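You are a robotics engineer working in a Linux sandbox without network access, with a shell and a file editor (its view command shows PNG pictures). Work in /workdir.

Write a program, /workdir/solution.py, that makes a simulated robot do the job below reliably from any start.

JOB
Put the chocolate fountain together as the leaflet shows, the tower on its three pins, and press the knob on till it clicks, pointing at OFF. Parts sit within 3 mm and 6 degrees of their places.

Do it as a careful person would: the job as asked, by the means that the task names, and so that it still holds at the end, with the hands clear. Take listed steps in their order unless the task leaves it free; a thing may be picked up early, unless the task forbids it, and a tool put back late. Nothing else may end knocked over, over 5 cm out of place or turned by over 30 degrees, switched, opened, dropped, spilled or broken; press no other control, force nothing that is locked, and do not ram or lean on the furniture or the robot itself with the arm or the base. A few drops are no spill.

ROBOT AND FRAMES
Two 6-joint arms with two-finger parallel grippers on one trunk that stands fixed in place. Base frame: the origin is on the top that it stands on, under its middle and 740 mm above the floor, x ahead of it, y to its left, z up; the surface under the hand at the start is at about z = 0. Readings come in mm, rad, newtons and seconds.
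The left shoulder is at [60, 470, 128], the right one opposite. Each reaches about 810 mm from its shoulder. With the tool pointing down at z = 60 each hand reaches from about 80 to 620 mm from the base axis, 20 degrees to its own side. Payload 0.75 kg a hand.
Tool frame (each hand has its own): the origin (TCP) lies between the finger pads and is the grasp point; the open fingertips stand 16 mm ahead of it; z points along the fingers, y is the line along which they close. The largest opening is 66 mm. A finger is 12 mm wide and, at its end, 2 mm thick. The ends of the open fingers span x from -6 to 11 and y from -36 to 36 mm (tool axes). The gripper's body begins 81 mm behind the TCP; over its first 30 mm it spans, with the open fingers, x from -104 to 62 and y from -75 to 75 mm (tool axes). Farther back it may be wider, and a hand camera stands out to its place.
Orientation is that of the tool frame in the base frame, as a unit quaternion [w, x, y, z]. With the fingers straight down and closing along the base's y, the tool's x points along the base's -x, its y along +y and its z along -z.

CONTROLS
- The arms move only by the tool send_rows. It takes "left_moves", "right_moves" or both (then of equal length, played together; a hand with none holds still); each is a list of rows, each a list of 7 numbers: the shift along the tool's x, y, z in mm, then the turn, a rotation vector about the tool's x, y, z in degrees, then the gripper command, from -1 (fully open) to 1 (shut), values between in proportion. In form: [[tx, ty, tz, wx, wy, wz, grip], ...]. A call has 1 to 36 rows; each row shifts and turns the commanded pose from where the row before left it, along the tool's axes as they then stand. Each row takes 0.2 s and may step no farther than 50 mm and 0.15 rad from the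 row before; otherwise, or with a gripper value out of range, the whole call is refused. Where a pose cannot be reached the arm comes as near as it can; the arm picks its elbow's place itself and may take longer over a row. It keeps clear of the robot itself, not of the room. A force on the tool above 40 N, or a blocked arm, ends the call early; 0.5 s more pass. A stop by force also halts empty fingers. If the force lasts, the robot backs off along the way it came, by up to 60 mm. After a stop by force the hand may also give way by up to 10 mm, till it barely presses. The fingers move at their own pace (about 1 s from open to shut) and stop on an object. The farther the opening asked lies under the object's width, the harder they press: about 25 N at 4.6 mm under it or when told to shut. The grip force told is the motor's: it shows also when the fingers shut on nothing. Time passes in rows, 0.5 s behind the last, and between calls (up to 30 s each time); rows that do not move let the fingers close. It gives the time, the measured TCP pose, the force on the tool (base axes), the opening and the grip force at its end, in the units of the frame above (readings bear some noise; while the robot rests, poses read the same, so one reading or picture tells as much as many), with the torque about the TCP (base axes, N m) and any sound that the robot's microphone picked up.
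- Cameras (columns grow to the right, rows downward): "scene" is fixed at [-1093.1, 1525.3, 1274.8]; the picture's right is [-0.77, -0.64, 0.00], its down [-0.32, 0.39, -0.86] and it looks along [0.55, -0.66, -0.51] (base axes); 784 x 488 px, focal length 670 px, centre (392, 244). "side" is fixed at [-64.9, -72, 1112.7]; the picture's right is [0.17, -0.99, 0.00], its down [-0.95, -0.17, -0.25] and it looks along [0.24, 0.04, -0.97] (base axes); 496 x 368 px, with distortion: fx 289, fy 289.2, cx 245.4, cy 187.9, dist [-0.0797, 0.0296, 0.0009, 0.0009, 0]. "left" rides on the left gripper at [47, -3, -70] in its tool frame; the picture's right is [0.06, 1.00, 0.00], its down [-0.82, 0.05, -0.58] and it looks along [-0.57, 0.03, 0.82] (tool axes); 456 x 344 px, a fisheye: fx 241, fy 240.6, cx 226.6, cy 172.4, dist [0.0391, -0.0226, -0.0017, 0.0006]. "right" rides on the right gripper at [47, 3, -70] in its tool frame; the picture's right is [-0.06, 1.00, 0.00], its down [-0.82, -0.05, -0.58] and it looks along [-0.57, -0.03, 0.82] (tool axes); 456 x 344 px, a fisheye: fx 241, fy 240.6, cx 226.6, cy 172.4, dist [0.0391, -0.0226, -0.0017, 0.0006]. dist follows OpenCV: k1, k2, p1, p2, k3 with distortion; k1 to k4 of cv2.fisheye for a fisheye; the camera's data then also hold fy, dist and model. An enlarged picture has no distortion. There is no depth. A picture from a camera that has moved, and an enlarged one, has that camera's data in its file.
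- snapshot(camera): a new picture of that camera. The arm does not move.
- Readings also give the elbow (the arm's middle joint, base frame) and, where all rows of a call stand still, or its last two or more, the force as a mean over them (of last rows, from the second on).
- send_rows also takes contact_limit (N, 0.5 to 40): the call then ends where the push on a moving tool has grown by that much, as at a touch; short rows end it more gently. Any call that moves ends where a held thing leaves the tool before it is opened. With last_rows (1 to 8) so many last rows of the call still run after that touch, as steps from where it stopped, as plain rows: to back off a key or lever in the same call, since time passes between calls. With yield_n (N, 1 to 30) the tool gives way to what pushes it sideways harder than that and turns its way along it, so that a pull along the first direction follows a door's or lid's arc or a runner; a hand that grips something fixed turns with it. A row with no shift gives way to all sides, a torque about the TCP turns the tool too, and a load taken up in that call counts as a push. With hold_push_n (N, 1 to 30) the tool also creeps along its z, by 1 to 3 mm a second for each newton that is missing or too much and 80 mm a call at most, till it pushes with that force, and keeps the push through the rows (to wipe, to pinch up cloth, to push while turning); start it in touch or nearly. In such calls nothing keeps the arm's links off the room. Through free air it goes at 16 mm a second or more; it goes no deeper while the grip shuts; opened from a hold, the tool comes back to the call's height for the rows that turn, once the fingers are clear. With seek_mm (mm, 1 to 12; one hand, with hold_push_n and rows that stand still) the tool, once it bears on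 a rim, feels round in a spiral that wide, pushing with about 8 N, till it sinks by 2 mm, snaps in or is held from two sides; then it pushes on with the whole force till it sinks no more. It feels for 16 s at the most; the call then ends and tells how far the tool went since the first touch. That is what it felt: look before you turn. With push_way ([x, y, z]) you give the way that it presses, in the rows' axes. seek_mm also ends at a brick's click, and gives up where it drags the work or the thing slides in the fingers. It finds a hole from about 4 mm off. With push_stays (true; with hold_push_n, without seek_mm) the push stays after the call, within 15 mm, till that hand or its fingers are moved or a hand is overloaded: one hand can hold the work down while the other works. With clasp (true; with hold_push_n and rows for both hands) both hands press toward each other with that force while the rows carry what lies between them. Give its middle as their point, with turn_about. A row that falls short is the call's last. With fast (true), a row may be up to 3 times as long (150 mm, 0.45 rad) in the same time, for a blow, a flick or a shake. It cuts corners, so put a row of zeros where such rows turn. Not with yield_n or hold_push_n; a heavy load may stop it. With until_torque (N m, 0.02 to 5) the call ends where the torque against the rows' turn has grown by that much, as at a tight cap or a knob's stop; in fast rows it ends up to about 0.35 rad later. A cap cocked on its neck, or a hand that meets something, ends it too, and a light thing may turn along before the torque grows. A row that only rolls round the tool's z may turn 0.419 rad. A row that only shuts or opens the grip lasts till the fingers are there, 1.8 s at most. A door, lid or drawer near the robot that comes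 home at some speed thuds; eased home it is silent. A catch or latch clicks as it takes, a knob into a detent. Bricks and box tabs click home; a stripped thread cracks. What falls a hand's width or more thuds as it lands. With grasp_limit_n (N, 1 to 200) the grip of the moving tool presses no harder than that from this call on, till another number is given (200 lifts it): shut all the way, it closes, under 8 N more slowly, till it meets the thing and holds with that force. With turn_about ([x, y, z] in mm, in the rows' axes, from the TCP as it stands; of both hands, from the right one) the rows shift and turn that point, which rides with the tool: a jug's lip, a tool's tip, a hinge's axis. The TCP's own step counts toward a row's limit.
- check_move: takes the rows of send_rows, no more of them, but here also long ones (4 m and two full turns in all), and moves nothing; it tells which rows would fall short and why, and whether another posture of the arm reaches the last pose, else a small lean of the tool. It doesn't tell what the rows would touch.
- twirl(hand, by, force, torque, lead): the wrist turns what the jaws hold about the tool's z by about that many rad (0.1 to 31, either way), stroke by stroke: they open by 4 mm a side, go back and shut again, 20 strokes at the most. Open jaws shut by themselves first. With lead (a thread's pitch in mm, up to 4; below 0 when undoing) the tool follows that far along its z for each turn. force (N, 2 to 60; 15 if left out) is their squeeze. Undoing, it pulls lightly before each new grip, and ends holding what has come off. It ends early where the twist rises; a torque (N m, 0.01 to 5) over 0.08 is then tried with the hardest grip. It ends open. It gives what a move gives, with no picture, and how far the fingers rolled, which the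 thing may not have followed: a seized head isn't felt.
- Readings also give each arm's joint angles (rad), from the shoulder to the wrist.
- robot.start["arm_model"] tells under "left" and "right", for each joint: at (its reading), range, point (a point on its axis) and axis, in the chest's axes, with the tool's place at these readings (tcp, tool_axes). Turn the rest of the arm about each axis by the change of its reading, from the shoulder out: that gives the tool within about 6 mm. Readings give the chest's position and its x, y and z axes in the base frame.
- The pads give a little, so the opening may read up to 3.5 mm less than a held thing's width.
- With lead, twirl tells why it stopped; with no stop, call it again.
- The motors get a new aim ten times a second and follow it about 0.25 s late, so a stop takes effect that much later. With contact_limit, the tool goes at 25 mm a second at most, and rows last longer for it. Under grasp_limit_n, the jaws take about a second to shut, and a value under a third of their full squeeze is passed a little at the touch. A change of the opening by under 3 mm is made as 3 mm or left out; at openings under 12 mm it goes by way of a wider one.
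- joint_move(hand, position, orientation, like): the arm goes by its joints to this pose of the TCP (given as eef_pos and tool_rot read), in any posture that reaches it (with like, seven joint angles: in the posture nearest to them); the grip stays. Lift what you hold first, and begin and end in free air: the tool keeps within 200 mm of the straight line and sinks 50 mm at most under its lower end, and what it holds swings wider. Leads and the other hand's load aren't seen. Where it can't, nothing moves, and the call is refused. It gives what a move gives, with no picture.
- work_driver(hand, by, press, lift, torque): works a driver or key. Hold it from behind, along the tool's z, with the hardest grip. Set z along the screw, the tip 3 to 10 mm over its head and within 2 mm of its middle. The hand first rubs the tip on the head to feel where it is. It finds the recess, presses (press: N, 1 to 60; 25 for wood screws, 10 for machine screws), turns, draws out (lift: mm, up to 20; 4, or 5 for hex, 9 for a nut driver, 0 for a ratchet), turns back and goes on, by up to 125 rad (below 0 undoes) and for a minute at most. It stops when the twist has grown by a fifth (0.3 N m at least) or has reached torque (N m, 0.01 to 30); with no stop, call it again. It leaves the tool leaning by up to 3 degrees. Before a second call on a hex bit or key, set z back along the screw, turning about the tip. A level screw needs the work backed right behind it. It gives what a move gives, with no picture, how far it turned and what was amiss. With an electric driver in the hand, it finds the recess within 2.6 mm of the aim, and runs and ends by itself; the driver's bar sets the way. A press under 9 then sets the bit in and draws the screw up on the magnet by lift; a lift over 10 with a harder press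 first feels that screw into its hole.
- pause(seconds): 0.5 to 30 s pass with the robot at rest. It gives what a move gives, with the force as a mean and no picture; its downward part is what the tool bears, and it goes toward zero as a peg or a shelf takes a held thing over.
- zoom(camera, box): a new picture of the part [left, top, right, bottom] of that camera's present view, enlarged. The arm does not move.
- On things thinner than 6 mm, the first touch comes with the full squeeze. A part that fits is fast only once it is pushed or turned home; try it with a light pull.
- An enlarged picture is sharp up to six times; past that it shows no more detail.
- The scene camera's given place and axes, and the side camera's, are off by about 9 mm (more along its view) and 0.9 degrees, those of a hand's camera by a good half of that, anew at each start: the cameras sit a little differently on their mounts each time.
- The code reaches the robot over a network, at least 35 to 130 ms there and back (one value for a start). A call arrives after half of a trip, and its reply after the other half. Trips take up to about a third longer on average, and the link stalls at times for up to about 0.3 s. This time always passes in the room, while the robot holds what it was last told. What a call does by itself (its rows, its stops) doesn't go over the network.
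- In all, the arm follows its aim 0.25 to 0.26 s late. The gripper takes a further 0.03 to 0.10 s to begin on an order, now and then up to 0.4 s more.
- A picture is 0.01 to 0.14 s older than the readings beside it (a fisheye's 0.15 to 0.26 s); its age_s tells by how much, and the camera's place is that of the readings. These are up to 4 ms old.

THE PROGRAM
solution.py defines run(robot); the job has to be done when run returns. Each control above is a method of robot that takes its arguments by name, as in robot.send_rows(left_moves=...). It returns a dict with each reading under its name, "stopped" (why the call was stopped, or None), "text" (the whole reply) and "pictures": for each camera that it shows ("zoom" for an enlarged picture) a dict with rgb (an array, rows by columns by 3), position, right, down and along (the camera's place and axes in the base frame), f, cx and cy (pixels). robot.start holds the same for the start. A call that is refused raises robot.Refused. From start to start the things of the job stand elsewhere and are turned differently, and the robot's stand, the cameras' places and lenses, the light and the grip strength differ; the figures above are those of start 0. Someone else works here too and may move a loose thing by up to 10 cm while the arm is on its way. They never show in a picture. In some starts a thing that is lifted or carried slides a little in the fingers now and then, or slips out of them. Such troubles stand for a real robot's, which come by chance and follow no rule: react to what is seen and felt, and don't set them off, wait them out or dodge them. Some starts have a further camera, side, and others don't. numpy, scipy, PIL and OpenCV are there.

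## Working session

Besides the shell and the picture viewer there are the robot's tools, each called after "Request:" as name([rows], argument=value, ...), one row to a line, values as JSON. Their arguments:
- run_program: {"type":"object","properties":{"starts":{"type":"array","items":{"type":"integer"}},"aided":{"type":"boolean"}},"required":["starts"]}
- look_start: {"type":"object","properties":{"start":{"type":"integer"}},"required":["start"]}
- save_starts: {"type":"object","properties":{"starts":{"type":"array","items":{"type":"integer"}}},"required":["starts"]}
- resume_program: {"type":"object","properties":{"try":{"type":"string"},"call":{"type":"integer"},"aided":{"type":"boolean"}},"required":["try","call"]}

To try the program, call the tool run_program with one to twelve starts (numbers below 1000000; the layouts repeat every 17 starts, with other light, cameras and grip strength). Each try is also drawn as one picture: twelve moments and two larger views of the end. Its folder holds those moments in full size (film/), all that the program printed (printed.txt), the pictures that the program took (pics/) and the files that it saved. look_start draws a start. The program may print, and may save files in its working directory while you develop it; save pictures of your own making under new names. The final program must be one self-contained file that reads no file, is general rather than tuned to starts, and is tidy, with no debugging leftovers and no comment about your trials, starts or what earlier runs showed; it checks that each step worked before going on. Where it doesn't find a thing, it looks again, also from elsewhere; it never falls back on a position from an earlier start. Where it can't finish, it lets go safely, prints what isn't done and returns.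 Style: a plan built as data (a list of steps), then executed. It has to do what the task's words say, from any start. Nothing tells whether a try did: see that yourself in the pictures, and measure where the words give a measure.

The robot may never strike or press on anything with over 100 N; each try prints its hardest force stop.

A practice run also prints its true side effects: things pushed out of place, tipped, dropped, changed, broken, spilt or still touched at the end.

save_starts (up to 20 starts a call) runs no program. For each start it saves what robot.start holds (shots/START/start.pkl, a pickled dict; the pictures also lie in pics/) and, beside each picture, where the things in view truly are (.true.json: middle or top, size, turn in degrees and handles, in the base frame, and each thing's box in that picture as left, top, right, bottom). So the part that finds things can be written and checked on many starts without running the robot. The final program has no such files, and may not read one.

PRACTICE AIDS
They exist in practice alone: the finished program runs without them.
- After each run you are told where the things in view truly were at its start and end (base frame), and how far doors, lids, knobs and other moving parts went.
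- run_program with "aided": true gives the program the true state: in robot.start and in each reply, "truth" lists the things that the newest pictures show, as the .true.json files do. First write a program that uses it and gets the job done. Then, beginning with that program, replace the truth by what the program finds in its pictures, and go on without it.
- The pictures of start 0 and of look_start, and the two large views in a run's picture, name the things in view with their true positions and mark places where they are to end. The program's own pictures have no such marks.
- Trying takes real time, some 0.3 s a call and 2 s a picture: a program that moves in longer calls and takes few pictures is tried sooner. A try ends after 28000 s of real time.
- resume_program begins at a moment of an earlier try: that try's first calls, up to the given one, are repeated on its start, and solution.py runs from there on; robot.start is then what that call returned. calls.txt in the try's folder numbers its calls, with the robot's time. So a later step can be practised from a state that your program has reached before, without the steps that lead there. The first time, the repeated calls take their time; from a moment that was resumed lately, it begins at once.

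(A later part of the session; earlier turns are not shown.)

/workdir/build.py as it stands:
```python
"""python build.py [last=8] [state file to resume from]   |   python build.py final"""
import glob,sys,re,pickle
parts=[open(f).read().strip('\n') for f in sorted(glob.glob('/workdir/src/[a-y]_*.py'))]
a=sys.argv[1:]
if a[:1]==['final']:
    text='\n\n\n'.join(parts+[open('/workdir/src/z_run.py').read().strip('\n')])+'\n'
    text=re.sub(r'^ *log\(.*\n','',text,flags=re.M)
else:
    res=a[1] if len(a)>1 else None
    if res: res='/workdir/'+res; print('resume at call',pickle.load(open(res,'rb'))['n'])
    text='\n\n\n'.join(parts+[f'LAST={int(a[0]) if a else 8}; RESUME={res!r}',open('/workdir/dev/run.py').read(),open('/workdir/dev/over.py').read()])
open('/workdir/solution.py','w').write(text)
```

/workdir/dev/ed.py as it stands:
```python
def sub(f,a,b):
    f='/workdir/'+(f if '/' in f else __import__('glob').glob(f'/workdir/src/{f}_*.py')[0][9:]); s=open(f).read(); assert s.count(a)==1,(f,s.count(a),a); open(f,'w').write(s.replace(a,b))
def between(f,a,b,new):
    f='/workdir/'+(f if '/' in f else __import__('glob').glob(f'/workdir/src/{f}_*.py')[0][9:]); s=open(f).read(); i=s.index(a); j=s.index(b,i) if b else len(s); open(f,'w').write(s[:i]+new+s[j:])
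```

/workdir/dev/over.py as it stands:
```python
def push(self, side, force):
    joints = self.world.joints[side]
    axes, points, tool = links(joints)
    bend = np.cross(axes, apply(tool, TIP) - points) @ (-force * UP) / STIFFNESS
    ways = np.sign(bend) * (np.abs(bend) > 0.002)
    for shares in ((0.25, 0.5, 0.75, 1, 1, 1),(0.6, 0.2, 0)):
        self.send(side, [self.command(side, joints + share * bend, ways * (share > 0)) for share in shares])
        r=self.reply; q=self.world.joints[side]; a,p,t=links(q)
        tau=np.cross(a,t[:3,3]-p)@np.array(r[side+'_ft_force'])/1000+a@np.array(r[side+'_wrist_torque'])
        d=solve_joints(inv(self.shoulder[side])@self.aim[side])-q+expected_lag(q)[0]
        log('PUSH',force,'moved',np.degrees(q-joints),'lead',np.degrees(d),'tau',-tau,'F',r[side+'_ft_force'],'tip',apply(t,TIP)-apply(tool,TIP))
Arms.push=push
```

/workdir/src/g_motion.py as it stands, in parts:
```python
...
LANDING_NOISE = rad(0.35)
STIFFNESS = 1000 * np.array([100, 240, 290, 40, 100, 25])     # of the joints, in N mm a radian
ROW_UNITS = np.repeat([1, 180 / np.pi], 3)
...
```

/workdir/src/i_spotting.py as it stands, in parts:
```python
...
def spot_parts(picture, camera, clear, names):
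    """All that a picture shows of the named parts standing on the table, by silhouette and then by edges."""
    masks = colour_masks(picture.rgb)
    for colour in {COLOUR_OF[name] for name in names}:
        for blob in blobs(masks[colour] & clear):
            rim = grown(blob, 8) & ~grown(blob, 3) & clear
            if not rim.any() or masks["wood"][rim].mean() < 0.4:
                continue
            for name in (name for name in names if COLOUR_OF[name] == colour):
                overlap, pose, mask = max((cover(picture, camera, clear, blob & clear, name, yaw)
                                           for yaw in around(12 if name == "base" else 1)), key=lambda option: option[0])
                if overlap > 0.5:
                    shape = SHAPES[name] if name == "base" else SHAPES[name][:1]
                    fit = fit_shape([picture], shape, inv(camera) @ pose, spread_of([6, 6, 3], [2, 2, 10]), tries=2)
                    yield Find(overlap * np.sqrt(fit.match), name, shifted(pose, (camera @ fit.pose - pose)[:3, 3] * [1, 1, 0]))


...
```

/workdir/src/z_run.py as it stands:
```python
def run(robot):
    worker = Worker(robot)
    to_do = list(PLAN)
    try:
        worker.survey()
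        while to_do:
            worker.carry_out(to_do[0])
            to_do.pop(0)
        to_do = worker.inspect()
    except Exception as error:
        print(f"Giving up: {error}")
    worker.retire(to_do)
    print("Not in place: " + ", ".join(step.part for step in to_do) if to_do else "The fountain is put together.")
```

```bash
cd /workdir; tail -22 runs/028_start233/log.txt | cut -c1-160; X="PUSH" W=250 dev/s.sh 028; cat dev/s.sh; grep -c SLID runs/02[458]*/log.txt
```

```text
                       ~~~~~~~~^^
  File "solution.py", line 1633, in survey
    missing = [name for names in SURVEY_ORDER for name in set(names) - set(self.eyes.spot(shots, names))]
                                                                           ~~~~~~~~~~~~~~^^^^^^^^^^^^^^
  File "solution.py", line 1386, in spot
    for find in spot_parts(shot.picture, self.world.pose(shot.side + " camera"), self.clear_part(shot, names), names)]
                ~~~~~~~~~~^^^^^^^^^^^^^^^^^^^^^^^^^^^^^^^^^^^^^^^^^^^^^^^^^^^^^^^^^^^^^^^^^^^^^^^^^^^^^^^^^^^^^^^^^^^
  File "solution.py", line 1155, in spot_parts
    overlap, pose, mask = max((cover(picture, camera, clear, blob & clear, name, yaw)
                          ~~~^^^^^^^^^^^^^^^^^^^^^^^^^^^^^^^^^^^^^^^^^^^^^^^^^^^^^^^^
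                               for yaw in around(12 if name == "base" else 1)), key=lambda option: option[0])
                               ^^^^^^^^^^^^^^^^^^^^^^^^^^^^^^^^^^^^^^^^^^^^^^^^^^^^^^^^^^^^^^^^^^^^^^^^^^^^^^
  File "solution.py", line 1155, in <genexpr>
    overlap, pose, mask = max((cover(picture, camera, clear, blob & clear, name, yaw)
                               ~~~~~^^^^^^^^^^^^^^^^^^^^^^^^^^^^^^^^^^^^^^^^^^^^^^^^^
  File "solution.py", line 1135, in cover
    aim = on_level(picture, camera, blob, height)
  File "solution.py", line 1127, in on_level
    ray = camera[:3, :3] @ picture.rays([moments["m10"] / moments["m00"], moments["m01"] / moments["m00"]])[0]
                                         ~~~~~~~~~~~~~~~^~~~~~~~~~~~~~~~
ZeroDivisionError: float division by zero

== 028_start233
ZeroDivisionError: float division by zero
== 028_start234
232 TROUBLE the small tier is not where it was
361  {'heard': 'snap'}
361 PUSH 17 moved [ 0.19  0.14  0.05 -0.36 -0.14 -0.02] lead [-0.14  2.    1.03 -1.34  0.15 -0.  ] tau [-0.24  8.94  7.14 -1.66  0.59  0.03] F [3.0, -3.4, 21.6] tip [-0.09  0.53 -1.66]
362 PUSH 17 moved [ 0.13  0.14  0.09 -0.21 -0.18 -0.05] lead [-0.05 -0.49 -0.23  0.13  0.27  0.17] tau [-0.37 -2.58 -2.64  0.38 -0.25 -0.01] F [-1.0, 3.6, -6.8] tip [-0.06  0.42 -1.64]
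366 RESULT knob [ 0.34 -0.21 -0.49] 1.46 0.76
== 028_start235
364  { 8 (left hand): sank', 'went': [-1.0, 2.2, -10.6]}
371  {'heard': 'snap'}
371 PUSH 17 moved [ 0.11 -0.01  0.17 -0.21 -0.27 -0.44] lead [-0.08  2.13  1.03 -2.13  0.3   0.67] tau [ 0.07  8.89  7.14 -1.91  0.27 -0.1 ] F [1.5, -2.3, 22.8] tip [-0.36  0.43 -1.01]
372 PUSH 17 moved [ 0.16  0.02  0.05 -0.42 -0.15 -0.08] lead [-0.12 -0.41 -0.09  0.29  0.13  0.27] tau [-0.75 -1.03 -1.05  0.26 -0.02  0.14] F [1.1, 1.9, -3.2] tip [-0.29  0.46 -0.92]
376 RESULT knob [-0.57 -0.02 -0.43] 0.71 0.16
== 028_start236
349  { 8 (left hand): sank', 'went': [-0.4, 0.4, -2.0], 'heard': 'snap'}
358 RESULT knob [ 0.03 -0.08 -0.41] 0.77 0.55
== 028_start237
225 TROUBLE the small tier is not where it was
392  {'heard': 'snap'}
392 PUSH 17 moved [ 0.07  0.06  0.15 -0.22 -0.19 -0.7 ] lead [-0.05  2.05  1.33 -1.27  0.75  0.73] tau [-0.17  8.71 10.23 -1.52  2.49  0.13] F [7.1, -9.7, 20.0] tip [-0.59  0.43 -1.31]
393 PUSH 17 moved [ 0.06  0.08  0.09 -0.24 -0.07 -0.54] lead [-0.1  -0.43 -0.1   0.33  0.11  0.43] tau [-1.02 -1.93 -2.13  0.24 -0.37  0.13] F [1.0, 3.3, -5.5] tip [-0.48  0.57 -1.21]
397 RESULT knob [-0.3   0.01 -0.33] 0.61 0.43
== 028_start241
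360  {'heard': 'snap'}
360 PUSH 17 moved [ 0.28  0.01 -0.14  1.43  0.7  -0.71] lead [-0.27  1.83  1.6  -0.73  1.36  0.6 ] tau [0.51 7.94 9.03 0.22 4.34 0.04] F [0.2, -7.6, 18.5] tip [ 0.04  0.94 -1.61]
361 PUSH 17 moved [ 0.19 -0.   -0.17  0.91  0.78 -0.59] lead [-0.16 -0.44  0.06 -0.74 -0.69  0.33] tau [-0.21 -2.58 -1.77 -0.08 -0.94 -0.07] F [1.1, -0.9, -7.6] tip [ 0.26  0.84 -1.52]
365 RESULT knob [-0.01  0.08 -0.55] 0.80 1.88
#!/bin/bash
# summary of notable log lines: dev/s.sh RUN
for d in /workdir/runs/$1*; do echo "== $(basename $d)"; grep -E "TROUBLE|LOST|look False|REPLY|Error|missing \[.+\]|turning|RESULT ${R:-knob}${X:+|$X}" $d/log.txt | sed -e 's/; the commanded pose is now the measured one//' -e 's/REPLY send_rows//' -e "s/'stopped': 'stopped in row//" -e "s/the [a-z]* tool went since the first touch/went/" -e 's/it sank and bears again, or is held from two sides/sank/' | cut -c1-${W:-130}; done
runs/024_start205/log.txt:2
runs/024_start208/log.txt:0
runs/024_start209/log.txt:0
runs/024_start210/log.txt:0
runs/024_start211/log.txt:2
runs/024_start213/log.txt:3
runs/024_start214/log.txt:4
runs/024_start215/log.txt:1
runs/025_start222/log.txt:2
runs/025_start224/log.txt:0
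runs/028_start233/log.txt:0
runs/028_start234/log.txt:1
runs/028_start235/log.txt:2
runs/028_start236/log.txt:3
runs/028_start237/log.txt:0
runs/028_start241/log.txt:0
```

```bash
cd /workdir/dev && python - <<'E'
from ed import *
sub('g','[100, 240, 290, 40, 100, 25]','[100, 245, 400, 60, 130, 25]')
sub('i','''            if not rim.any() or masks["wood"][rim].mean() < 0.4:''','''            if (blob & clear).sum() < 30 or not rim.any() or masks["wood"][rim].mean() < 0.4:''')
E
echo > over.py; cd ..; python build.py; grep -h SLID runs/02[2458]*/log.txt | cut -c1-130; grep -B6 -A12 LOST runs/024_start213/log.txt | cut -c1-150; grep -l LOST runs/*/log.txt
```

```text
96 SLID auger 0.47 0.70 2.20 [-4.96  6.14  0.67  2.97  2.42 -0.02]
143 SLID tower 0.66 0.76 1.28 [ 3.39  2.24 -0.09  0.85 -1.31  0.01]
146 SLID tower 0.70 0.79 1.29 [ 3.56  1.18 -0.17  0.44 -1.39  0.01]
309 SLID crown 0.62 0.72 0.05 [ 1.26  0.08  0.61 -0.34 -1.4   0.02]
359 SLID knob 0.74 0.78 0.32 [-1.03  0.66  0.67 -0.62  1.34  0.09]
374 SLID knob 0.61 0.76 3.12 [-0.91  0.49  0.14  2.2   3.09 -0.04]
136 SLID tower 0.74 0.81 1.37 [-2.37  1.16 -0.19  0.49  0.97  0.  ]
321 SLID knob 0.57 0.61 1.61 [-0.85 -0.65 -3.31  1.55 -4.13 -1.8 ]
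324 SLID knob 0.69 0.75 0.44 [ 0.33  0.12  1.54 -0.5   3.06 -0.76]
333 SLID knob 0.61 0.79 0.70 [-0.88  0.1   2.35 -2.54  7.97  0.15]
336 SLID knob 0.74 0.79 1.04 [-0.82 -0.03  1.6  -1.14  2.68 -0.11]
344 SLID knob 0.77 0.85 0.93 [-0.52  0.04  1.79 -0.51  0.9  -1.14]
98 SLID auger 0.46 0.72 1.14 [-4.72  8.38  1.65  4.05  2.33 -0.31]
365 SLID knob 0.51 0.65 1.00 [-0.59 -0.22  0.65  1.26  4.9  -1.25]
404 SLID knob 0.72 0.79 0.70 [-0.54  0.22  0.75  1.07  4.6  -0.53]
155 SLID large tier 0.73 0.73 42.04 [ 0.03  0.08 -4.45 -0.23  0.16 -0.01]
215 SLID middle tier 0.38 0.85 4.19 [-4.68 -0.9   0.45 -1.77  9.01  0.03]
41 SLID basin 0.52 0.75 19.37 [-1.9   0.2  -3.16 -0.11  5.86  0.39]
320 SLID crown 0.38 0.64 2.08 [-3.7   1.7   2.64  2.58  6.64  0.3 ]
195 SLID large tier 0.45 0.75 4.88 [ 2.15  2.19  0.03  4.   -3.93  0.02]
376 SLID knob 0.68 0.74 0.78 [-2.28  0.02  1.71 -0.02 11.7   0.53]
379 SLID knob 0.68 0.76 0.89 [-1.79 -0.02  0.77 -0.24  7.38  0.11]
137 SLID tower 0.68 0.74 0.99 [-1.53  2.28 -0.39  1.03  0.64  0.  ]
280 SLID crown 0.59 0.69 0.96 [ 1.84 -0.16  0.61 -1.02 -0.89  0.13]
293 SLID crown 0.55 0.70 18.89 [-2.93  0.76  0.42 -0.83  3.78 -0.24]
296 SLID crown 0.39 0.76 4.20 [ 1.1  -0.57  0.54 -2.68 -4.17 -0.29]
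342 SLID knob 0.68 0.80 1.99 [-1.2   0.59  0.52  1.62  3.06 -0.96]
270 SLID crown 0.59 0.65 0.14 [ 0.7  -1.67  0.57 -1.41 -0.08  0.04]
306 SLID knob 0.62 0.67 0.66 [ 0.14 -0.5   0.34 -2.35  0.6   2.79]
142 SLID tower 0.68 0.74 1.26 [ 2.54  1.57 -0.27  0.59 -1.03  0.01]
311 SLID crown 0.57 0.57 7.42 [-2.43  0.9   1.54  0.3   2.32  0.08]
362 SLID knob 0.59 0.69 0.93 [-1.94 -0.06  1.01  0.89  4.26 -0.08]
40 SLID basin 0.62 0.76 14.31 [ 0.68 -0.99 -1.67 -3.06 -1.63 -0.56]
135 SLID tower 0.75 0.81 0.99 [-1.27  2.18 -0.29  0.91  0.52  0.  ]
347 SLID knob 0.57 0.74 8.20 [-1.8   1.1   0.48  4.08  5.83 -0.16]
145 . measure large tier left True 0.83 314 0.90 [-0.78 -1.11  0.5  -0.1  -0.22 -0.04] #82
147 . measure large tier left True 0.85 218 0.30 [-0.3  -0.25 -0.43 -0.   -0.08 -0.01] #83
149 . measure large tier left True 0.79 256 0.30 [-0.31 -0.31  0.12 -0.06  0.06 -0.02] #84
150 gap large tier 50.20 51.00
151 REPLY send_rows {'stopped': 'stopped in row 11 (left hand): the held thing left the tool; the commanded pose is now the measured one'}
151 TROUBLE the left arm stopped short: stopped in row 11 (left hand): the held thing left the tool; the commanded pose is now the measured one
153 LOST large tier [159.13  -2.1   41.19] 0.00
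159 . measure large tier right True 0.87 395 0.10 [-0.89  2.7   0.49 -0.02  0.05  0.  ] #85
159 move large tier left 1.58 tower [ 0.   0.  38.1] [-0.49 -0.41 -0.77]
164 . measure large tier left True 0.84 315 0.20 [-0.43  0.17 -0.4  -0.07 -0.18 -0.02] #86
166 . measure large tier left True 0.86 220 0.10 [-0.22 -0.09 -0.21 -0.   -0.01 -0.  ] #87
169 . measure large tier left True 0.80 258 0.10 [-0.02 -0.17 -0.02 -0.1   0.04 -0.01] #88
170 gap large tier 49.80 51.00
172 . measure large tier left True 0.80 251 0.00 [ 0.   -0.08 -0.07 -0.03  0.13  0.  ] #89
176 . measure large tier left True 0.72 251 0.10 [ 0.18  0.06 -0.06  0.06 -0.09  0.  ] #90
176 measure tower left False 0.00 0 0.00 [ 0.  0.  0.  0. -0.  0.] #91
177 . measure tower right True 0.81 104 0.40 [ 0.13  0.05 -0.6  -0.07  0.16  0.  ] #92
177 . measure large tier right True 0.77 193 0.70 [ 0.94 -0.22  0.51  0.03 -0.02  0.  ] #93
177 look True [ -0.15   0.24 136.3    0.05  -0.2   -0.06] 49.80
runs/024_start213/log.txt
```

Request:
run_program(starts=[300,301,302,303,304,305,306,307,308,309,310,311])

```text
start 300: the program ran to its end; ended at 679 s after 334 calls; force stops 0; side effects: none; picture: runs/029_start300/film.png
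truly, at the start (base frame, mm): fountain basin middle [353.0, 436.0, 17.0], turned 93.0 degrees; fountain auger middle [575.0, 174.0, 92.0], turned -65.0 degrees; fountain tower middle [532.0, 444.0, 83.0], turned 22.0 degrees; large fountain tier middle [298.0, -44.0, 19.0], turned -85.0 degrees; middle fountain tier middle [440.0, -4.0, 17.0], turned -169.0 degrees; small fountain tier middle [267.0, -209.0, 15.0], turned -152.0 degrees; fountain crown middle [472.0, -125.0, 14.0], turned -167.0 degrees; fountain knob middle [213.0, 264.0, 9.0], turned -136.0 degrees; fountain base middle [373.0, 150.0, 45.0], turned -90.0 degrees; auger stand middle [575.0, 174.0, 13.0], turned -65.0 degrees; leaflet middle [632.0, -205.0, 133.0], turned -87.0 degrees
truly, at the end (base frame, mm): fountain basin middle [410.0, 150.0, 79.0], turned 30.0 degrees; fountain auger middle [410.0, 150.0, 152.0], turned -94.0 degrees; fountain tower middle [409.0, 151.0, 157.0], turned 31.0 degrees; large fountain tier middle [409.0, 151.0, 131.0], turned -55.0 degrees; middle fountain tier middle [409.0, 150.0, 171.0], turned 120.0 degrees; small fountain tier middle [410.0, 151.0, 207.0], turned -132.0 degrees; fountain crown middle [409.0, 150.0, 242.0], turned -168.0 degrees; fountain knob middle [298.0, 150.0, 39.0], turned -90.0 degrees

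start 301: the program ran to its end; ended at 852 s after 409 calls; force stops 0; side effects: none; picture: runs/029_start301/film.png
truly, at the start (base frame, mm): fountain basin middle [342.0, 450.0, 17.0], turned -80.0 degrees; fountain auger middle [579.0, 237.0, 92.0], turned -79.0 degrees; fountain tower middle [612.0, 362.0, 83.0], turned 176.0 degrees; large fountain tier middle [239.0, -43.0, 19.0], turned -104.0 degrees; middle fountain tier middle [434.0, -86.0, 17.0], turned -75.0 degrees; small fountain tier middle [229.0, -203.0, 15.0], turned -80.0 degrees; fountain crown middle [346.0, -213.0, 14.0], turned 162.0 degrees; fountain knob middle [174.0, 216.0, 9.0], turned -64.0 degrees; fountain base middle [373.0, 150.0, 45.0], turned -90.0 degrees; leaflet middle [651.0, -145.0, 133.0], turned -89.0 degrees; auger stand middle [579.0, 237.0, 13.0], turned -79.0 degrees
truly, at the end (base frame, mm): fountain basin middle [410.0, 150.0, 79.0], turned -90.0 degrees; fountain auger middle [410.0, 150.0, 152.0], turned -90.0 degrees; fountain tower middle [409.0, 151.0, 157.0], turned 151.0 degrees; large fountain tier middle [409.0, 150.0, 131.0], turned -63.0 degrees; middle fountain tier middle [409.0, 151.0, 171.0], turned -74.0 degrees; small fountain tier middle [409.0, 151.0, 207.0], turned -63.0 degrees; fountain crown middle [410.0, 150.0, 242.0], turned 169.0 degrees; fountain knob middle [298.0, 150.0, 39.0], turned -92.0 degrees
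small tier: the small tier is not where it was

start 302: the program ran to its end; ended at 725 s after 357 calls; force stops 0; side effects: none; picture: runs/029_start302/film.png
truly, at the start (base frame, mm): fountain basin middle [322.0, 412.0, 17.0], turned 57.0 degrees; fountain auger middle [503.0, 306.0, 92.0], turned -82.0 degrees; fountain tower middle [508.0, 455.0, 83.0], turned 17.0 degrees; large fountain tier middle [183.0, -22.0, 19.0], turned 12.0 degrees; middle fountain tier middle [571.0, 171.0, 17.0], turned -72.0 degrees; small fountain tier middle [304.0, -206.0, 15.0], turned 24.0 degrees; fountain crown middle [449.0, -160.0, 14.0], turned -20.0 degrees; fountain knob middle [251.0, 256.0, 9.0], turned -21.0 degrees; auger stand middle [503.0, 306.0, 13.0], turned -82.0 degrees; fountain base middle [373.0, 150.0, 45.0], turned -90.0 degrees; leaflet middle [645.0, -181.0, 133.0], turned -79.0 degrees
truly, at the end (base frame, mm): fountain basin middle [409.0, 150.0, 79.0], turned 31.0 degrees; fountain auger middle [410.0, 150.0, 152.0], turned -90.0 degrees; fountain tower middle [410.0, 150.0, 157.0], turned 31.0 degrees; large fountain tier middle [411.0, 150.0, 131.0], turned 86.0 degrees; middle fountain tier middle [410.0, 151.0, 171.0], turned -51.0 degrees; small fountain tier middle [410.0, 151.0, 207.0], turned 35.0 degrees; fountain crown middle [410.0, 151.0, 242.0], turned -20.0 degrees; fountain knob middle [298.0, 150.0, 39.0], turned -90.0 degrees
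basin: the left arm stopped short: stopped in row 8 (left hand): the held thing left the tool; the commanded pose is now the measured one
basin: the basin is not where it was

start 303: the program ran to its end; ended at 743 s after 359 calls; force stops 0; side effects: none; picture: runs/029_start303/film.png
truly, at the start (base frame, mm): fountain basin middle [361.0, 516.0, 17.0], turned -109.0 degrees; fountain auger middle [547.0, 203.0, 92.0], turned -72.0 degrees; fountain tower middle [379.0, 312.0, 83.0], turned -9.0 degrees; large fountain tier middle [130.0, 76.0, 19.0], turned -92.0 degrees; middle fountain tier middle [470.0, -84.0, 17.0], turned 83.0 degrees; small fountain tier middle [191.0, -173.0, 15.0], turned 48.0 degrees; fountain crown middle [474.0, -211.0, 14.0], turned 14.0 degrees; fountain knob middle [231.0, 180.0, 9.0], turned -179.0 degrees; fountain base middle [373.0, 150.0, 45.0], turned -90.0 degrees; auger stand middle [547.0, 203.0, 13.0], turned -72.0 degrees; leaflet middle [665.0, -156.0, 133.0], turned -91.0 degrees
truly, at the end (base frame, mm): fountain basin middle [410.0, 150.0, 79.0], turned 150.0 degrees; fountain auger middle [410.0, 150.0, 152.0], turned -89.0 degrees; fountain tower middle [410.0, 149.0, 157.0], turned 30.0 degrees; large fountain tier middle [410.0, 150.0, 131.0], turned -12.0 degrees; middle fountain tier middle [409.0, 150.0, 171.0], turned 83.0 degrees; small fountain tier middle [410.0, 150.0, 207.0], turned 108.0 degrees; fountain crown middle [410.0, 149.0, 242.0], turned 53.0 degrees; fountain knob middle [298.0, 150.0, 39.0], turned -90.0 degrees

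start 304: the program ran to its end; ended at 756 s after 354 calls; force stops 0; side effects: none; picture: runs/029_start304/film.png
truly, at the start (base frame, mm): fountain basin middle [305.0, 457.0, 17.0], turned 81.0 degrees; fountain auger middle [550.0, 201.0, 92.0], turned -66.0 degrees; fountain tower middle [604.0, 335.0, 83.0], turned -130.0 degrees; large fountain tier middle [360.0, -8.0, 19.0], turned -98.0 degrees; middle fountain tier middle [210.0, -14.0, 17.0], turned 176.0 degrees; small fountain tier middle [345.0, -183.0, 15.0], turned -71.0 degrees; fountain crown middle [133.0, -137.0, 14.0], turned -124.0 degrees; fountain knob middle [488.0, -12.0, 9.0], turned 145.0 degrees; fountain base middle [373.0, 150.0, 45.0], turned -90.0 degrees; auger stand middle [550.0, 201.0, 13.0], turned -66.0 degrees; leaflet middle [682.0, -178.0, 133.0], turned -90.0 degrees
truly, at the end (base frame, mm): fountain basin middle [410.0, 150.0, 79.0], turned 30.0 degrees; fountain auger middle [410.0, 150.0, 152.0], turned -90.0 degrees; fountain tower middle [410.0, 150.0, 157.0], turned 150.0 degrees; large fountain tier middle [410.0, 149.0, 131.0], turned -118.0 degrees; middle fountain tier middle [410.0, 149.0, 171.0], turned -114.0 degrees; small fountain tier middle [410.0, 150.0, 207.0], turned -41.0 degrees; fountain crown middle [410.0, 150.0, 242.0], turned -46.0 degrees; fountain knob middle [298.0, 150.0, 39.0], turned -90.0 degrees

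start 305: the program ran to its end; ended at 794 s after 362 calls; force stops 0; side effects: none; picture: runs/029_start305/film.png
truly, at the start (base frame, mm): fountain basin middle [321.0, 444.0, 17.0], turned 50.0 degrees; fountain auger middle [506.0, 282.0, 92.0], turned -96.0 degrees; fountain tower middle [657.0, 294.0, 83.0], turned -160.0 degrees; large fountain tier middle [286.0, -42.0, 19.0], turned -120.0 degrees; middle fountain tier middle [468.0, -10.0, 17.0], turned -69.0 degrees; small fountain tier middle [276.0, -209.0, 15.0], turned 34.0 degrees; fountain crown middle [431.0, -144.0, 14.0], turned -134.0 degrees; fountain knob middle [117.0, 192.0, 9.0], turned -132.0 degrees; fountain base middle [373.0, 150.0, 45.0], turned -90.0 degrees; auger stand middle [506.0, 282.0, 13.0], turned -96.0 degrees; leaflet middle [664.0, -132.0, 133.0], turned -85.0 degrees
truly, at the end (base frame, mm): fountain basin middle [409.0, 150.0, 79.0], turned 29.0 degrees; fountain auger middle [410.0, 150.0, 152.0], turned -90.0 degrees; fountain tower middle [410.0, 149.0, 157.0], turned 149.0 degrees; large fountain tier middle [410.0, 149.0, 131.0], turned -97.0 degrees; middle fountain tier middle [410.0, 149.0, 171.0], turned -90.0 degrees; small fountain tier middle [409.0, 149.0, 207.0], turned 63.0 degrees; fountain crown middle [410.0, 149.0, 242.0], turned -125.0 degrees; fountain knob middle [298.0, 150.0, 39.0], turned -90.0 degrees
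large tier: the left arm stopped short: stopped in row 14 (left hand): the held thing left the tool; the commanded pose is now the measured one

start 306: the program ran to its end; ended at 672 s after 333 calls; force stops 0; side effects: none; picture: runs/029_start306/film.png
truly, at the start (base frame, mm): fountain basin middle [373.0, 396.0, 17.0], turned -70.0 degrees; fountain auger middle [445.0, 225.0, 92.0], turned -90.0 degrees; fountain tower middle [553.0, 165.0, 83.0], turned 122.0 degrees; large fountain tier middle [159.0, -112.0, 19.0], turned -93.0 degrees; middle fountain tier middle [405.0, -104.0, 17.0], turned -99.0 degrees; small fountain tier middle [326.0, -229.0, 15.0], turned 85.0 degrees; fountain crown middle [73.0, -240.0, 14.0], turned -112.0 degrees; fountain knob middle [188.0, 212.0, 9.0], turned -153.0 degrees; fountain base middle [323.0, 100.0, 45.0], turned -90.0 degrees; leaflet middle [606.0, -175.0, 133.0], turned -86.0 degrees; auger stand middle [445.0, 225.0, 13.0], turned -90.0 degrees
truly, at the end (base frame, mm): fountain basin middle [360.0, 99.0, 79.0], turned -90.0 degrees; fountain auger middle [360.0, 100.0, 152.0], turned -90.0 degrees; fountain tower middle [360.0, 99.0, 157.0], turned 150.0 degrees; large fountain tier middle [360.0, 99.0, 131.0], turned -45.0 degrees; middle fountain tier middle [360.0, 98.0, 171.0], turned -99.0 degrees; small fountain tier middle [360.0, 98.0, 207.0], turned 34.0 degrees; fountain crown middle [360.0, 99.0, 242.0], turned 155.0 degrees; fountain knob middle [248.0, 100.0, 39.0], turned -89.0 degrees

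start 307: the program ran to its end; ended at 753 s after 357 calls; force stops 0; side effects: none; picture: runs/029_start307/film.png
truly, at the start (base frame, mm): fountain basin middle [305.0, 447.0, 17.0], turned 149.0 degrees; fountain auger middle [395.0, 275.0, 92.0], turned -90.0 degrees; fountain tower middle [531.0, 248.0, 83.0], turned -102.0 degrees; large fountain tier middle [174.0, -37.0, 19.0], turned 173.0 degrees; middle fountain tier middle [327.0, -35.0, 17.0], turned -108.0 degrees; small fountain tier middle [96.0, -179.0, 15.0], turned -150.0 degrees; fountain crown middle [381.0, -180.0, 14.0], turned 70.0 degrees; fountain knob middle [66.0, 162.0, 9.0], turned -27.0 degrees; fountain base middle [273.0, 150.0, 45.0], turned -90.0 degrees; auger stand middle [395.0, 275.0, 13.0], turned -90.0 degrees; leaflet middle [558.0, -95.0, 133.0], turned -92.0 degrees
truly, at the end (base frame, mm): fountain basin middle [310.0, 151.0, 79.0], turned 150.0 degrees; fountain auger middle [310.0, 150.0, 152.0], turned -90.0 degrees; fountain tower middle [309.0, 150.0, 157.0], turned -90.0 degrees; large fountain tier middle [310.0, 150.0, 131.0], turned -167.0 degrees; middle fountain tier middle [309.0, 150.0, 171.0], turned -157.0 degrees; small fountain tier middle [310.0, 150.0, 207.0], turned 129.0 degrees; fountain crown middle [310.0, 150.0, 242.0], turned 38.0 degrees; fountain knob middle [198.0, 150.0, 39.0], turned -90.0 degrees

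start 308: the program ran to its end; ended at 753 s after 363 calls; force stops 0; side effects: none; picture: runs/029_start308/film.png
truly, at the start (base frame, mm): fountain basin middle [280.0, 441.0, 17.0], turned 172.0 degrees; fountain auger middle [553.0, 274.0, 92.0], turned -115.0 degrees; fountain tower middle [459.0, 413.0, 83.0], turned 47.0 degrees; large fountain tier middle [313.0, -31.0, 19.0], turned -77.0 degrees; middle fountain tier middle [569.0, 140.0, 17.0], turned 106.0 degrees; small fountain tier middle [460.0, -11.0, 15.0], turned 57.0 degrees; fountain crown middle [452.0, -204.0, 14.0], turned 49.0 degrees; fountain knob middle [186.0, 228.0, 9.0], turned -91.0 degrees; fountain base middle [373.0, 150.0, 45.0], turned -90.0 degrees; auger stand middle [553.0, 274.0, 13.0], turned -115.0 degrees; leaflet middle [658.0, -216.0, 133.0], turned -86.0 degrees
truly, at the end (base frame, mm): fountain basin middle [410.0, 150.0, 79.0], turned 151.0 degrees; fountain auger middle [410.0, 150.0, 152.0], turned -90.0 degrees; fountain tower middle [410.0, 150.0, 157.0], turned 31.0 degrees; large fountain tier middle [410.0, 150.0, 131.0], turned -44.0 degrees; middle fountain tier middle [409.0, 150.0, 171.0], turned 147.0 degrees; small fountain tier middle [410.0, 150.0, 207.0], turned 49.0 degrees; fountain crown middle [410.0, 150.0, 242.0], turned 81.0 degrees; fountain knob middle [298.0, 150.0, 39.0], turned -91.0 degrees

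start 309: the program ran to its end; ended at 175 s after 57 calls; force stops 0; side effects: none; picture: runs/029_start309/film.png
truly, at the start (base frame, mm): fountain basin middle [191.0, 312.0, 17.0], turned 172.0 degrees; fountain auger middle [356.0, 250.0, 92.0], turned -70.0 degrees; fountain tower middle [448.0, 374.0, 83.0], turned 73.0 degrees; large fountain tier middle [144.0, -57.0, 19.0], turned 173.0 degrees; middle fountain tier middle [289.0, -104.0, 17.0], turned -77.0 degrees; small fountain tier middle [-6.0, -144.0, 15.0], turned 162.0 degrees; fountain crown middle [116.0, -331.0, 14.0], turned 98.0 degrees; fountain knob middle [47.0, 212.0, 9.0], turned 50.0 degrees; auger stand middle [356.0, 250.0, 13.0], turned -70.0 degrees; leaflet middle [514.0, -267.0, 133.0], turned -87.0 degrees; fountain base middle [223.0, 100.0, 45.0], turned -90.0 degrees
truly, at the end (base frame, mm): fountain basin middle [191.0, 312.0, 17.0], turned 172.0 degrees; fountain auger middle [356.0, 250.0, 92.0], turned -70.0 degrees; fountain tower middle [448.0, 374.0, 83.0], turned 73.0 degrees; large fountain tier middle [144.0, -57.0, 19.0], turned 173.0 degrees; middle fountain tier middle [289.0, -104.0, 17.0], turned -77.0 degrees; small fountain tier middle [-6.0, -144.0, 15.0], turned 162.0 degrees; fountain crown middle [116.0, -331.0, 14.0], turned 98.0 degrees; fountain knob middle [47.0, 212.0, 9.0], turned 50.0 degrees; leaflet middle [514.0, -267.0, 133.0], turned -87.0 degrees
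<run_path>.Trouble: the small tier is not to be found
NOT DONE ['basin', 'auger', 'tower', 'large tier', 'middle tier', 'small tier', 'crown', 'knob']

start 310: the program ran to its end; ended at 179 s after 58 calls; force stops 0; side effects: none; picture: runs/029_start310/film.png
truly, at the start (base frame, mm): fountain basin middle [281.0, 432.0, 17.0], turned -32.0 degrees; fountain auger middle [577.0, 205.0, 92.0], turned -92.0 degrees; fountain tower middle [674.0, 425.0, 83.0], turned -24.0 degrees; large fountain tier middle [305.0, -65.0, 19.0], turned -7.0 degrees; middle fountain tier middle [456.0, -13.0, 17.0], turned 86.0 degrees; small fountain tier middle [343.0, -207.0, 15.0], turned 37.0 degrees; fountain crown middle [492.0, -182.0, 14.0], turned -151.0 degrees; fountain knob middle [579.0, 322.0, 9.0], turned 177.0 degrees; fountain base middle [373.0, 150.0, 45.0], turned -90.0 degrees; auger stand middle [577.0, 205.0, 13.0], turned -92.0 degrees; leaflet middle [662.0, -108.0, 133.0], turned -87.0 degrees
truly, at the end (base frame, mm): fountain basin middle [281.0, 432.0, 17.0], turned -32.0 degrees; fountain auger middle [577.0, 205.0, 92.0], turned -92.0 degrees; fountain tower middle [674.0, 425.0, 83.0], turned -24.0 degrees; large fountain tier middle [305.0, -65.0, 19.0], turned -7.0 degrees; middle fountain tier middle [456.0, -13.0, 17.0], turned 86.0 degrees; small fountain tier middle [343.0, -207.0, 15.0], turned 37.0 degrees; fountain crown middle [492.0, -182.0, 14.0], turned -151.0 degrees; fountain knob middle [579.0, 322.0, 9.0], turned 177.0 degrees
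<run_path>.Trouble: the auger is not to be found
NOT DONE ['basin', 'auger', 'tower', 'large tier', 'middle tier', 'small tier', 'crown', 'knob']

start 311: the program ran to its end; ended at 695 s after 344 calls; force stops 0; side effects: none; picture: runs/029_start311/film.png
truly, at the start (base frame, mm): fountain basin middle [263.0, 433.0, 17.0], turned -55.0 degrees; fountain auger middle [520.0, 287.0, 92.0], turned -75.0 degrees; fountain tower middle [485.0, 465.0, 83.0], turned -117.0 degrees; large fountain tier middle [291.0, -9.0, 19.0], turned -83.0 degrees; middle fountain tier middle [437.0, -29.0, 17.0], turned -96.0 degrees; small fountain tier middle [250.0, -164.0, 15.0], turned -123.0 degrees; fountain crown middle [417.0, -172.0, 14.0], turned -37.0 degrees; fountain knob middle [193.0, 195.0, 9.0], turned -65.0 degrees; fountain base middle [373.0, 150.0, 45.0], turned -90.0 degrees; auger stand middle [520.0, 287.0, 13.0], turned -75.0 degrees; leaflet middle [655.0, -208.0, 133.0], turned -97.0 degrees
truly, at the end (base frame, mm): fountain basin middle [409.0, 150.0, 79.0], turned -90.0 degrees; fountain auger middle [410.0, 150.0, 152.0], turned -90.0 degrees; fountain tower middle [409.0, 150.0, 157.0], turned -90.0 degrees; large fountain tier middle [410.0, 150.0, 131.0], turned -83.0 degrees; middle fountain tier middle [409.0, 150.0, 171.0], turned -146.0 degrees; small fountain tier middle [410.0, 150.0, 207.0], turned -93.0 degrees; fountain crown middle [410.0, 149.0, 242.0], turned -16.0 degrees; fountain knob middle [298.0, 150.0, 39.0], turned -90.0 degrees
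```

```bash
cd /workdir; ls; ls src dev; wc -l src/*; cat runs/029_start309/printed.txt | cut -c1-220 | head -60; echo ------; cat runs/029_start310/printed.txt | cut -c1-220 | head -60
```

```text
build.py
dev
old
pics
runs
shots
solution.py
src
start0
v
dev:
__pycache__
armdata.pkl
calib.py
calib2.py
common.py
common2.py
ed.py
f.py
kin.py
l.sh
mock.py
over.py
p1.py
rig.py
run.py
s.sh
sheet.py
t1.py
t10.py
t11.py
t12.py
t13.py
t14.py
t15.py
t16.py
t17.py
t18.py
t19.py
t2.py
t20.py
t21.py
t22.py
t23.py
t24.py
t25.py
t26.py
t3.py
t4.py
t5.py
t6.py
t7.py
t8.py
t9.py

src:
a_geometry.py
b_shapes.py
c_parts.py
d_pictures.py
e_arm.py
f_world.py
g_motion.py
h_planning.py
i_spotting.py
j_eyes.py
k_plan.py
m_grasps.py
n_worker.py
z_run.py
  110 src/a_geometry.py
  171 src/b_shapes.py
   94 src/c_parts.py
  204 src/d_pictures.py
   86 src/e_arm.py
  112 src/f_world.py
  160 src/g_motion.py
  119 src/h_planning.py
  139 src/i_spotting.py
  189 src/j_eyes.py
   22 src/k_plan.py
  145 src/m_grasps.py
  335 src/n_worker.py
   13 src/z_run.py
 1899 total
<run_path>.Trouble: the small tier is not to be found
NOT DONE ['basin', 'auger', 'tower', 'large tier', 'middle tier', 'small tier', 'crown', 'knob']
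------
<run_path>.Trouble: the auger is not to be found
NOT DONE ['basin', 'auger', 'tower', 'large tier', 'middle tier', 'small tier', 'crown', 'knob']
```

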